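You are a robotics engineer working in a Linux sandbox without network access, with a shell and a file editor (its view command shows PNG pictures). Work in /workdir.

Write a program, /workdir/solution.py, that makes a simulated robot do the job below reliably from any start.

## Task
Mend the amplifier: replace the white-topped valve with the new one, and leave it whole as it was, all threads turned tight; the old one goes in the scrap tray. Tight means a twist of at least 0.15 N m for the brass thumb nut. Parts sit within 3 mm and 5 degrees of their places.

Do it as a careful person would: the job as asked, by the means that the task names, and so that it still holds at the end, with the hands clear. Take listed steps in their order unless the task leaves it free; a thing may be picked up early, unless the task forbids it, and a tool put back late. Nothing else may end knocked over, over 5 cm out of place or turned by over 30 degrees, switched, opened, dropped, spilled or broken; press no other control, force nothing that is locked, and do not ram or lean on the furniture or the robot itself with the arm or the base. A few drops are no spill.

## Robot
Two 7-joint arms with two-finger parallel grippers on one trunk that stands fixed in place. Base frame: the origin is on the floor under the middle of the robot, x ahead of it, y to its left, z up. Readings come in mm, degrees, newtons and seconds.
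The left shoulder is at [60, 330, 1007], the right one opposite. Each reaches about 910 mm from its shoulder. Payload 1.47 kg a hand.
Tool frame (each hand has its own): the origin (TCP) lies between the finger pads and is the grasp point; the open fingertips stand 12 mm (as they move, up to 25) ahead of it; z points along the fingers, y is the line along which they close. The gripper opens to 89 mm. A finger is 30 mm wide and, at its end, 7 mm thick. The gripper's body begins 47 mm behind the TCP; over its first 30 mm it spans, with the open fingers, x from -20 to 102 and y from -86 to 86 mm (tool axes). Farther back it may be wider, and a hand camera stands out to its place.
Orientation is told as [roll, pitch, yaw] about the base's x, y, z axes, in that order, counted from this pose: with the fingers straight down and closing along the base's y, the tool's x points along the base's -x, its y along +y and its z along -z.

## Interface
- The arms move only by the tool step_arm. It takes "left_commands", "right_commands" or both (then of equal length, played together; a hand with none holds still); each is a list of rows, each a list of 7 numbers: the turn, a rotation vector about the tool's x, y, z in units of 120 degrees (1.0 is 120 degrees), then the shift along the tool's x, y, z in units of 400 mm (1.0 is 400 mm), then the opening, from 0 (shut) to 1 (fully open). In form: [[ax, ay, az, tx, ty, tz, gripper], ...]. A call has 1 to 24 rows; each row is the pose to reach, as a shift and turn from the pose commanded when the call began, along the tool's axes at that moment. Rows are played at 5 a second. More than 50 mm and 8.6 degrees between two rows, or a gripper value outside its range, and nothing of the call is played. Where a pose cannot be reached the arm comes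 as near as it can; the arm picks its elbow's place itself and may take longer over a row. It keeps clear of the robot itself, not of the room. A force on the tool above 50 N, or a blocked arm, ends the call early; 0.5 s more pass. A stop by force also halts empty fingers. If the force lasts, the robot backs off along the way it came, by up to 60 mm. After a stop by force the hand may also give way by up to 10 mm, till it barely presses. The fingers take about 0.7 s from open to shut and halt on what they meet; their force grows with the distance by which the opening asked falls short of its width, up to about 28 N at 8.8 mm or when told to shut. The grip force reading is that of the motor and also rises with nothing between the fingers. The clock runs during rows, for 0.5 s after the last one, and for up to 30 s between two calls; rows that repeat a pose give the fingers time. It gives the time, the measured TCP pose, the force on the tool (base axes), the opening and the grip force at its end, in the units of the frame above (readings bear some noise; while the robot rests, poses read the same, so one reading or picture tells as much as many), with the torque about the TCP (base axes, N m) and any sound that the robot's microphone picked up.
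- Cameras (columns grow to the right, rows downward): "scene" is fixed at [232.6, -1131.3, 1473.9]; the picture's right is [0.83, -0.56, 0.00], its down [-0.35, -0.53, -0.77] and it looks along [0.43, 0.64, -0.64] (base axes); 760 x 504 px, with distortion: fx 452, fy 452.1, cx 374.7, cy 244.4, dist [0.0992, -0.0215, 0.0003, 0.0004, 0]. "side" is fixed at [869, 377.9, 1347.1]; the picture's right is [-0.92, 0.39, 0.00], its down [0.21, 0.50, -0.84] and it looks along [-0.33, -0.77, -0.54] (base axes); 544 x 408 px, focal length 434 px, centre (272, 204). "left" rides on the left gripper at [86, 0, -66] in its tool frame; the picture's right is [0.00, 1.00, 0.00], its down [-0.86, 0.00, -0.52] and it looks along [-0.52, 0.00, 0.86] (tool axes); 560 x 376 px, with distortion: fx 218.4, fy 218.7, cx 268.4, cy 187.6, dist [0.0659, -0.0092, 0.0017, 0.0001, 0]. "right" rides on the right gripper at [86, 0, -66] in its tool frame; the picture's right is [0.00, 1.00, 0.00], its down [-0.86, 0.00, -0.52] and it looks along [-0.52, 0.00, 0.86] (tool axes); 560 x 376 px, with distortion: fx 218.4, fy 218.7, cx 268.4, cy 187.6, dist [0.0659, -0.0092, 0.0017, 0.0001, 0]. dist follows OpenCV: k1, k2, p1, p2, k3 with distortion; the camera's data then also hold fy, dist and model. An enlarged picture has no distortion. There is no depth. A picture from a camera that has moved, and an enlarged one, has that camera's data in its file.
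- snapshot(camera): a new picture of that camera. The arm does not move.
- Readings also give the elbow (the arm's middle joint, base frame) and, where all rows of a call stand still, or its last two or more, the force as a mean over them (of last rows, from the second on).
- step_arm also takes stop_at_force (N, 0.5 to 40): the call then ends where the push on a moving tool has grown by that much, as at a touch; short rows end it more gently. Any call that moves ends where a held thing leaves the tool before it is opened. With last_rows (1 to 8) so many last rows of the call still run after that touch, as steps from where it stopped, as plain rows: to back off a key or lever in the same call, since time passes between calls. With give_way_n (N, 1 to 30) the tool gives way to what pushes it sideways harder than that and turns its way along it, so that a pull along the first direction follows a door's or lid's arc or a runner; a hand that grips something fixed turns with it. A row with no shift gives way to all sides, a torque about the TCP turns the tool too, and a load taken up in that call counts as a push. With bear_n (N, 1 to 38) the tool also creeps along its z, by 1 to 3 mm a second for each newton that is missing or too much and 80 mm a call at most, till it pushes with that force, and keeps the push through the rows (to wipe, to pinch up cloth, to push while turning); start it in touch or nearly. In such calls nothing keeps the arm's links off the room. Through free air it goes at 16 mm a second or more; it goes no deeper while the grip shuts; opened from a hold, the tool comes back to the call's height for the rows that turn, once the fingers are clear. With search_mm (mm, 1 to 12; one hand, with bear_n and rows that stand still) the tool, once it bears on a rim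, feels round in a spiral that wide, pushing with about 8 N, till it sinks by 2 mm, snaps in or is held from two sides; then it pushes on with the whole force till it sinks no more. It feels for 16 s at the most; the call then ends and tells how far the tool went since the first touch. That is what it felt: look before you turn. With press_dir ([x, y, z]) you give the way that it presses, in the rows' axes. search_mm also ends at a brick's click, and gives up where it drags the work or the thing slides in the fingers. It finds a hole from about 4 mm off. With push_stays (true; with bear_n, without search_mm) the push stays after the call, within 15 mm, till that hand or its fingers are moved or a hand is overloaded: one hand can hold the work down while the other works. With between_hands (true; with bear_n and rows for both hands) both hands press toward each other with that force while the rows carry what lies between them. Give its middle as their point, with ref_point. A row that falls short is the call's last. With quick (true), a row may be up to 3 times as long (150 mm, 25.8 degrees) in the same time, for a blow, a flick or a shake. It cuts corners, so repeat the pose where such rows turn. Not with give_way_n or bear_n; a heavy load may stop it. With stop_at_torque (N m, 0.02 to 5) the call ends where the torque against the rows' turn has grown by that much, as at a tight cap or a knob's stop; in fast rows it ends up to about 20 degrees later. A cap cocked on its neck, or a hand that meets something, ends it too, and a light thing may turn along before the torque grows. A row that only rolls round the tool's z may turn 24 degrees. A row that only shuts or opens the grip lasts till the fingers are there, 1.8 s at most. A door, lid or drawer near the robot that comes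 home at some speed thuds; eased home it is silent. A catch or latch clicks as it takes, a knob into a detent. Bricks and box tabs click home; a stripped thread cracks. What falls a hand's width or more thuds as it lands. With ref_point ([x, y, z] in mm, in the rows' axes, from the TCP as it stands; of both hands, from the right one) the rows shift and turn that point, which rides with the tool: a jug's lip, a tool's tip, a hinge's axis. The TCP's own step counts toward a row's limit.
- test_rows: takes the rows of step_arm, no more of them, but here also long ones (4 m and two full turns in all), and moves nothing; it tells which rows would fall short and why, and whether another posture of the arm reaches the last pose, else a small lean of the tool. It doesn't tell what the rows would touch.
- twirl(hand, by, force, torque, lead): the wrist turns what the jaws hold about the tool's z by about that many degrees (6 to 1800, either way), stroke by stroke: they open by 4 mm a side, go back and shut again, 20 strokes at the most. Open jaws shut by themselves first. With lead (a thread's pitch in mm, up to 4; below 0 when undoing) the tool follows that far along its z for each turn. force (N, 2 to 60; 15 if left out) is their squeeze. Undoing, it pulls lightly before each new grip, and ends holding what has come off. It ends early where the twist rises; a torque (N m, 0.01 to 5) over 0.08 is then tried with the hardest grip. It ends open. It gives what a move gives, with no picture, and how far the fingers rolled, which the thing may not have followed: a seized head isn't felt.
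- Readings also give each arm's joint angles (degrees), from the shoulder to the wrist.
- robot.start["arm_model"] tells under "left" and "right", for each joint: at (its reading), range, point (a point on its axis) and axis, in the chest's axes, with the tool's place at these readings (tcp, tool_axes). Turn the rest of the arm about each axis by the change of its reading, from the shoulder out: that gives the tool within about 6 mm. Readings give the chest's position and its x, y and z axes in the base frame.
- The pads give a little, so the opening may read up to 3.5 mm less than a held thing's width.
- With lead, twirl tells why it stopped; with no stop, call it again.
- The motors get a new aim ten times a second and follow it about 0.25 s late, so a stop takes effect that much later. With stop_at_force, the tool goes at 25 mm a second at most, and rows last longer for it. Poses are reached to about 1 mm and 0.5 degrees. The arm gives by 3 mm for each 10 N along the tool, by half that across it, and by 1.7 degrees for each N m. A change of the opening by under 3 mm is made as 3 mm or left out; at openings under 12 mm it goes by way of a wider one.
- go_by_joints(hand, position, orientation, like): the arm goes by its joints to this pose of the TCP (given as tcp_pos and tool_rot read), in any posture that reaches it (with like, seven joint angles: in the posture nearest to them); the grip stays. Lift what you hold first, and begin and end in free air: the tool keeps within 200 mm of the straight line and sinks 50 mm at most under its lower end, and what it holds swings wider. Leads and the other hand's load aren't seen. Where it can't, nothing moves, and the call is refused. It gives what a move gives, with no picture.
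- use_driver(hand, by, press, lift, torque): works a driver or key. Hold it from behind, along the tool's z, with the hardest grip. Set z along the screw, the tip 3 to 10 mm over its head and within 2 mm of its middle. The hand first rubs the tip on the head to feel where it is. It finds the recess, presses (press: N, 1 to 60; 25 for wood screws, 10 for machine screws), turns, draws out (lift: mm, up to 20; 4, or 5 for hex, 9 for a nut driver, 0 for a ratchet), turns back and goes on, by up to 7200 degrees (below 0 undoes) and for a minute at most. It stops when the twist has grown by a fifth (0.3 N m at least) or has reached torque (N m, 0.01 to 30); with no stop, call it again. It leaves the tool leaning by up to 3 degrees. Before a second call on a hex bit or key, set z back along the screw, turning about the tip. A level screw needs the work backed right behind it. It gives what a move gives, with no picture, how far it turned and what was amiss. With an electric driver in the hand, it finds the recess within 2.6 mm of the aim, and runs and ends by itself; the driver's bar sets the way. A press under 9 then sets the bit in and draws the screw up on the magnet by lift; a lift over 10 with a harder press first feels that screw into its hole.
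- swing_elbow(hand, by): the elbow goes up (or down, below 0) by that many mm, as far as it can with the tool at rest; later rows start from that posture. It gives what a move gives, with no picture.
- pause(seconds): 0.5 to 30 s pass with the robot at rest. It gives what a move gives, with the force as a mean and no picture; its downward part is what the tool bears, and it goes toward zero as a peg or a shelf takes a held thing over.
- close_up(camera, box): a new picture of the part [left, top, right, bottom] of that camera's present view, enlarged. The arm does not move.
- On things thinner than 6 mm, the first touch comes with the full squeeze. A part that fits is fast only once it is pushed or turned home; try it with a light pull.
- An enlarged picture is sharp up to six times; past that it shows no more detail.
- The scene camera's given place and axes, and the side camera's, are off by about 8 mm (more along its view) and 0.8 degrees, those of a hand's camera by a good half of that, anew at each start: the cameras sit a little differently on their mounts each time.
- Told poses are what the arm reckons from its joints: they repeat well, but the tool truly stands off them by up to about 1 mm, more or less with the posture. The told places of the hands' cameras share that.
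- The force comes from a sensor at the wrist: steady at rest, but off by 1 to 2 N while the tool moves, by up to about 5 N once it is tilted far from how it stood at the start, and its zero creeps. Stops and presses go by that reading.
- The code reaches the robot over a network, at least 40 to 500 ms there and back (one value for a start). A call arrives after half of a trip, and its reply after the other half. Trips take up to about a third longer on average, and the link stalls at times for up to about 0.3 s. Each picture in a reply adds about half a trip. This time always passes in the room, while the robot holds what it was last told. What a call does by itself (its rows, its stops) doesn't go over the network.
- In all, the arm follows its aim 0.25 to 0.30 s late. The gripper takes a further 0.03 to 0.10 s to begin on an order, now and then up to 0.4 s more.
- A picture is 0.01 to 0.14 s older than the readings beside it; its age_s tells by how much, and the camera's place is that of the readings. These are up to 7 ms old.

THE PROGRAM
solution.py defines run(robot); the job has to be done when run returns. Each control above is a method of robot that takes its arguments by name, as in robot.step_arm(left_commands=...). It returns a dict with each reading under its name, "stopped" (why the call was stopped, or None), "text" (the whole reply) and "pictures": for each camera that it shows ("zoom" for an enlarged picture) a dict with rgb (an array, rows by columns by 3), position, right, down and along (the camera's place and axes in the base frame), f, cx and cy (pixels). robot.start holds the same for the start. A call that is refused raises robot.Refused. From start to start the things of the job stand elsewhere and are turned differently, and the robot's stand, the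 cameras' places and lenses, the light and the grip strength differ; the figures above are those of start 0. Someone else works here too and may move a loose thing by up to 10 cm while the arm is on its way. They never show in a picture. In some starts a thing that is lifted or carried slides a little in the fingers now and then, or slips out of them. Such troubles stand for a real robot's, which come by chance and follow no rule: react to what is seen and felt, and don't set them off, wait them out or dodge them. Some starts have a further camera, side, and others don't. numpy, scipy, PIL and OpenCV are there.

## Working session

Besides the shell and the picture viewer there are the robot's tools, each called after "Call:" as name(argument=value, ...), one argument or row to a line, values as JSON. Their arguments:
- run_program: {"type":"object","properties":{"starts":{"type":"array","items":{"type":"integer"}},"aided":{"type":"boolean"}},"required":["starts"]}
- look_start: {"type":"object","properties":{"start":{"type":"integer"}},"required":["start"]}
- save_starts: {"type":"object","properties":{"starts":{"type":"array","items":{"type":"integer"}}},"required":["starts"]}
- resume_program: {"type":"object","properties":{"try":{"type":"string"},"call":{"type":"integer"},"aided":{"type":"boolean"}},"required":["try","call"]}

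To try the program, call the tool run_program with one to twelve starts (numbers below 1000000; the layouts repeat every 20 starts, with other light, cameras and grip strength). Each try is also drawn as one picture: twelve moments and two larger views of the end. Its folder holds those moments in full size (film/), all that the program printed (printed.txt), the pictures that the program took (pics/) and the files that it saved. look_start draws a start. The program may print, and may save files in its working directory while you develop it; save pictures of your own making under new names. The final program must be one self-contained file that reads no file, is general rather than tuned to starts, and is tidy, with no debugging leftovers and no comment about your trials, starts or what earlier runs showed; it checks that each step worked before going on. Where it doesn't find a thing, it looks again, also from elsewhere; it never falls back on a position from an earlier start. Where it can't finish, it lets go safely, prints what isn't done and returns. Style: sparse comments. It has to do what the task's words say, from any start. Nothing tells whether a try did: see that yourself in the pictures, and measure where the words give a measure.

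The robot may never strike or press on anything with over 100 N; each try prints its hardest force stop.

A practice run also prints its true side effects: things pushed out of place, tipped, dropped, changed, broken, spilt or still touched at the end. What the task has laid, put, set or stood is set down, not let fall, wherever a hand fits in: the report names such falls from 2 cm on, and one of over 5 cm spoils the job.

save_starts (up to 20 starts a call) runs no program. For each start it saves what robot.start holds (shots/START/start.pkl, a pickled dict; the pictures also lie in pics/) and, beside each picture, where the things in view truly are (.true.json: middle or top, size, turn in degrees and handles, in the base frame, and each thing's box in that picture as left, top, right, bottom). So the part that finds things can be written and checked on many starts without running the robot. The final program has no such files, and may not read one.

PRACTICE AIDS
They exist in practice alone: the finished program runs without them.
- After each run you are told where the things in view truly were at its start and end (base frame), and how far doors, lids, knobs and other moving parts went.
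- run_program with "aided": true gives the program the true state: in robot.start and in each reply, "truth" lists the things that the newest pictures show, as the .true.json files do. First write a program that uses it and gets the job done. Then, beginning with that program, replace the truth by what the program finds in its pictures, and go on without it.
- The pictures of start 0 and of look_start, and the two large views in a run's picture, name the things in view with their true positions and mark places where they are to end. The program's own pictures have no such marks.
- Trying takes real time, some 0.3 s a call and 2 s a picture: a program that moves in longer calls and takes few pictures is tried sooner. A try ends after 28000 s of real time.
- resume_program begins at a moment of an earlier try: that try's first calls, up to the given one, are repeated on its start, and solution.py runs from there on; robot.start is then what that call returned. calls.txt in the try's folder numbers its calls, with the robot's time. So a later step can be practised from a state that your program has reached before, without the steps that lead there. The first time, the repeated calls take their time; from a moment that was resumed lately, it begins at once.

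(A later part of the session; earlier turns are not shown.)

Call:
run_program(
  starts=[42,43,44,45],
)

```text
start 42: the program ran to its end; ended at 1004 s after 449 calls; force stops 0; side effects: none; picture: runs/051_start42/film.png
truly, at the start (base frame, mm): valve power amplifier middle [694.0, -275.0, 821.0], turned -82.0 degrees; retaining bar middle [654.0, -281.0, 884.0], turned -82.0 degrees; valve middle [649.0, -245.0, 840.0], turned -82.0 degrees; valve middle [663.0, -617.0, 761.0], turned 49.0 degrees; brass thumb nut middle [643.0, -199.0, 897.0], turned -82.0 degrees; brass thumb nut middle [665.0, -362.0, 897.0], turned -82.0 degrees; white-topped valve middle [659.0, -316.0, 840.0], turned -82.0 degrees; poweramp scrap top [631.0, 64.0, 744.0], turned -76.0 degrees
truly, at the end (base frame, mm): valve power amplifier middle [694.0, -275.0, 821.0], turned -82.0 degrees; retaining bar middle [655.0, -281.0, 884.0], turned -82.0 degrees; valve middle [649.0, -245.0, 840.0], turned -82.0 degrees; valve middle [659.0, -316.0, 840.0], turned -83.0 degrees; brass thumb nut middle [643.0, -199.0, 897.0], turned 92.0 degrees; brass thumb nut middle [665.0, -362.0, 897.0], turned -26.0 degrees; white-topped valve middle [632.0, 59.0, 759.0], turned -111.0 degrees; poweramp scrap top [631.0, 64.0, 744.0], turned -76.0 degrees
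truly, parts that move: power amplifier level knob turns from 0 (shut) to 270 (open) degrees: 100 at the start, 100 to 100 on the way, 100 at the end; power amplifier presence knob turns from 0 (shut) to 270 (open) degrees: 100 at the start, 100 to 100 on the way, 100 at the end
Setback: the first nut slipped out of the fingers
Setback: the first nut is no longer in its place
Setback: the first nut needs another grip
Setback: the first nut is no longer in its place
The amplifier is mended.

start 43: the program ran to its end; ended at 2264 s after 837 calls; force stops 0; side effects: none; picture: runs/051_start43/film.png
truly, at the start (base frame, mm): valve power amplifier middle [681.0, -246.0, 821.0], turned -93.0 degrees; retaining bar middle [641.0, -244.0, 884.0], turned -93.0 degrees; valve middle [643.0, -208.0, 840.0], turned -93.0 degrees; valve middle [603.0, -633.0, 755.0], turned -93.0 degrees; brass thumb nut middle [645.0, -162.0, 897.0], turned -93.0 degrees; brass thumb nut middle [637.0, -326.0, 897.0], turned -93.0 degrees; white-topped valve middle [639.0, -280.0, 840.0], turned -93.0 degrees; poweramp scrap top [624.0, 204.0, 744.0], turned -68.0 degrees
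truly, at the end (base frame, mm): valve power amplifier middle [681.0, -246.0, 821.0], turned -93.0 degrees; retaining bar middle [689.0, -17.0, 787.0], turned -98.0 degrees; valve middle [643.0, -208.0, 840.0], turned -93.0 degrees; valve middle [639.0, -280.0, 840.0], turned -89.0 degrees; brass thumb nut middle [661.0, -599.0, 746.0], turned -143.0 degrees; brass thumb nut middle [721.0, -481.0, 746.0], turned -108.0 degrees; white-topped valve middle [632.0, 209.0, 759.0], turned 89.0 degrees; poweramp scrap top [624.0, 204.0, 744.0], turned -68.0 degrees
truly, parts that move: power amplifier presence knob turns from 0 (shut) to 270 (open) degrees: 100 at the start, 100 to 100 on the way, 100 at the end; power amplifier level knob turns from 0 (shut) to 270 (open) degrees: 100 at the start, 100 to 100 on the way, 100 at the end
Setback: the bar does not lie on its posts
Setback: the bar was not found
Setback: the bar was not found
Setback: the bar was not found
Setback: the bar was not found
Setback: the bar was not found
Setback: the bar was not found
Not done: put the bar back; tighten the second nut; tighten the nuts; see the old valve in the scrap tray.

start 44: the program ran to its end; ended at 793 s after 346 calls; force stops 0; side effects: none; picture: runs/051_start44/film.png
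truly, at the start (base frame, mm): valve power amplifier middle [661.0, 7.0, 821.0], turned -92.0 degrees; retaining bar middle [621.0, 8.0, 884.0], turned -92.0 degrees; valve middle [622.0, 44.0, 840.0], turned -92.0 degrees; valve middle [576.0, -383.0, 755.0], turned -176.0 degrees; brass thumb nut middle [623.0, 90.0, 897.0], turned -92.0 degrees; brass thumb nut middle [618.0, -74.0, 897.0], turned -92.0 degrees; white-topped valve middle [620.0, -28.0, 840.0], turned -92.0 degrees; poweramp scrap top [625.0, 262.0, 744.0], turned -90.0 degrees; power amplifier presence knob middle [565.0, -108.0, 771.0], turned to 100.0 degrees (shut 0.0, open 270.0); power amplifier level knob middle [567.0, -63.0, 771.0], turned to 100.0 degrees (shut 0.0, open 270.0)
truly, at the end (base frame, mm): valve power amplifier middle [661.0, 7.0, 821.0], turned -92.0 degrees; retaining bar middle [621.0, 8.0, 884.0], turned -91.0 degrees; valve middle [622.0, 44.0, 840.0], turned -92.0 degrees; valve middle [620.0, -28.0, 840.0], turned -92.0 degrees; brass thumb nut middle [623.0, 90.0, 897.0], turned 44.0 degrees; brass thumb nut middle [618.0, -74.0, 897.0], turned -90.0 degrees; white-topped valve middle [634.0, 259.0, 759.0], turned -80.0 degrees; poweramp scrap top [625.0, 262.0, 744.0], turned -90.0 degrees
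truly, parts that move: power amplifier presence knob turns from 0 (shut) to 270 (open) degrees: 100 at the start, 100 to 100 on the way, 100 at the end; power amplifier level knob turns from 0 (shut) to 270 (open) degrees: 100 at the start, 100 to 100 on the way, 100 at the end
The amplifier is mended.

start 45: the program ran to its end; ended at 827 s after 365 calls; force stops 0; side effects: none; picture: runs/051_start45/film.png
truly, at the start (base frame, mm): valve power amplifier middle [667.0, -226.0, 821.0], turned -111.0 degrees; retaining bar middle [630.0, -211.0, 884.0], turned -111.0 degrees; valve middle [643.0, -178.0, 840.0], turned -111.0 degrees; valve middle [755.0, -505.0, 755.0], turned 176.0 degrees; brass thumb nut middle [659.0, -135.0, 897.0], turned -111.0 degrees; brass thumb nut middle [600.0, -288.0, 897.0], turned -111.0 degrees; white-topped valve middle [617.0, -245.0, 840.0], turned -111.0 degrees; poweramp scrap top [619.0, 146.0, 744.0], turned -99.0 degrees; power amplifier presence knob middle [539.0, -302.0, 771.0], turned to 100.0 degrees (shut 0.0, open 270.0); power amplifier level knob middle [555.0, -260.0, 771.0], turned to 100.0 degrees (shut 0.0, open 270.0)
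truly, at the end (base frame, mm): valve power amplifier middle [667.0, -225.0, 821.0], turned -111.0 degrees; retaining bar middle [630.0, -211.0, 884.0], turned -111.0 degrees; valve middle [642.0, -177.0, 840.0], turned -111.0 degrees; valve middle [616.0, -245.0, 840.0], turned -112.0 degrees; brass thumb nut middle [659.0, -135.0, 897.0], turned 64.0 degrees; brass thumb nut middle [600.0, -288.0, 897.0], turned 9.0 degrees; white-topped valve middle [624.0, 141.0, 759.0], turned -120.0 degrees; poweramp scrap top [619.0, 146.0, 744.0], turned -99.0 degrees
truly, parts that move: power amplifier presence knob turns from 0 (shut) to 270 (open) degrees: 100 at the start, 100 to 100 on the way, 100 at the end; power amplifier level knob turns from 0 (shut) to 270 (open) degrees: 100 at the start, 100 to 100 on the way, 100 at the end
Setback: the new valve slipped out of the fingers
The amplifier is mended.
```

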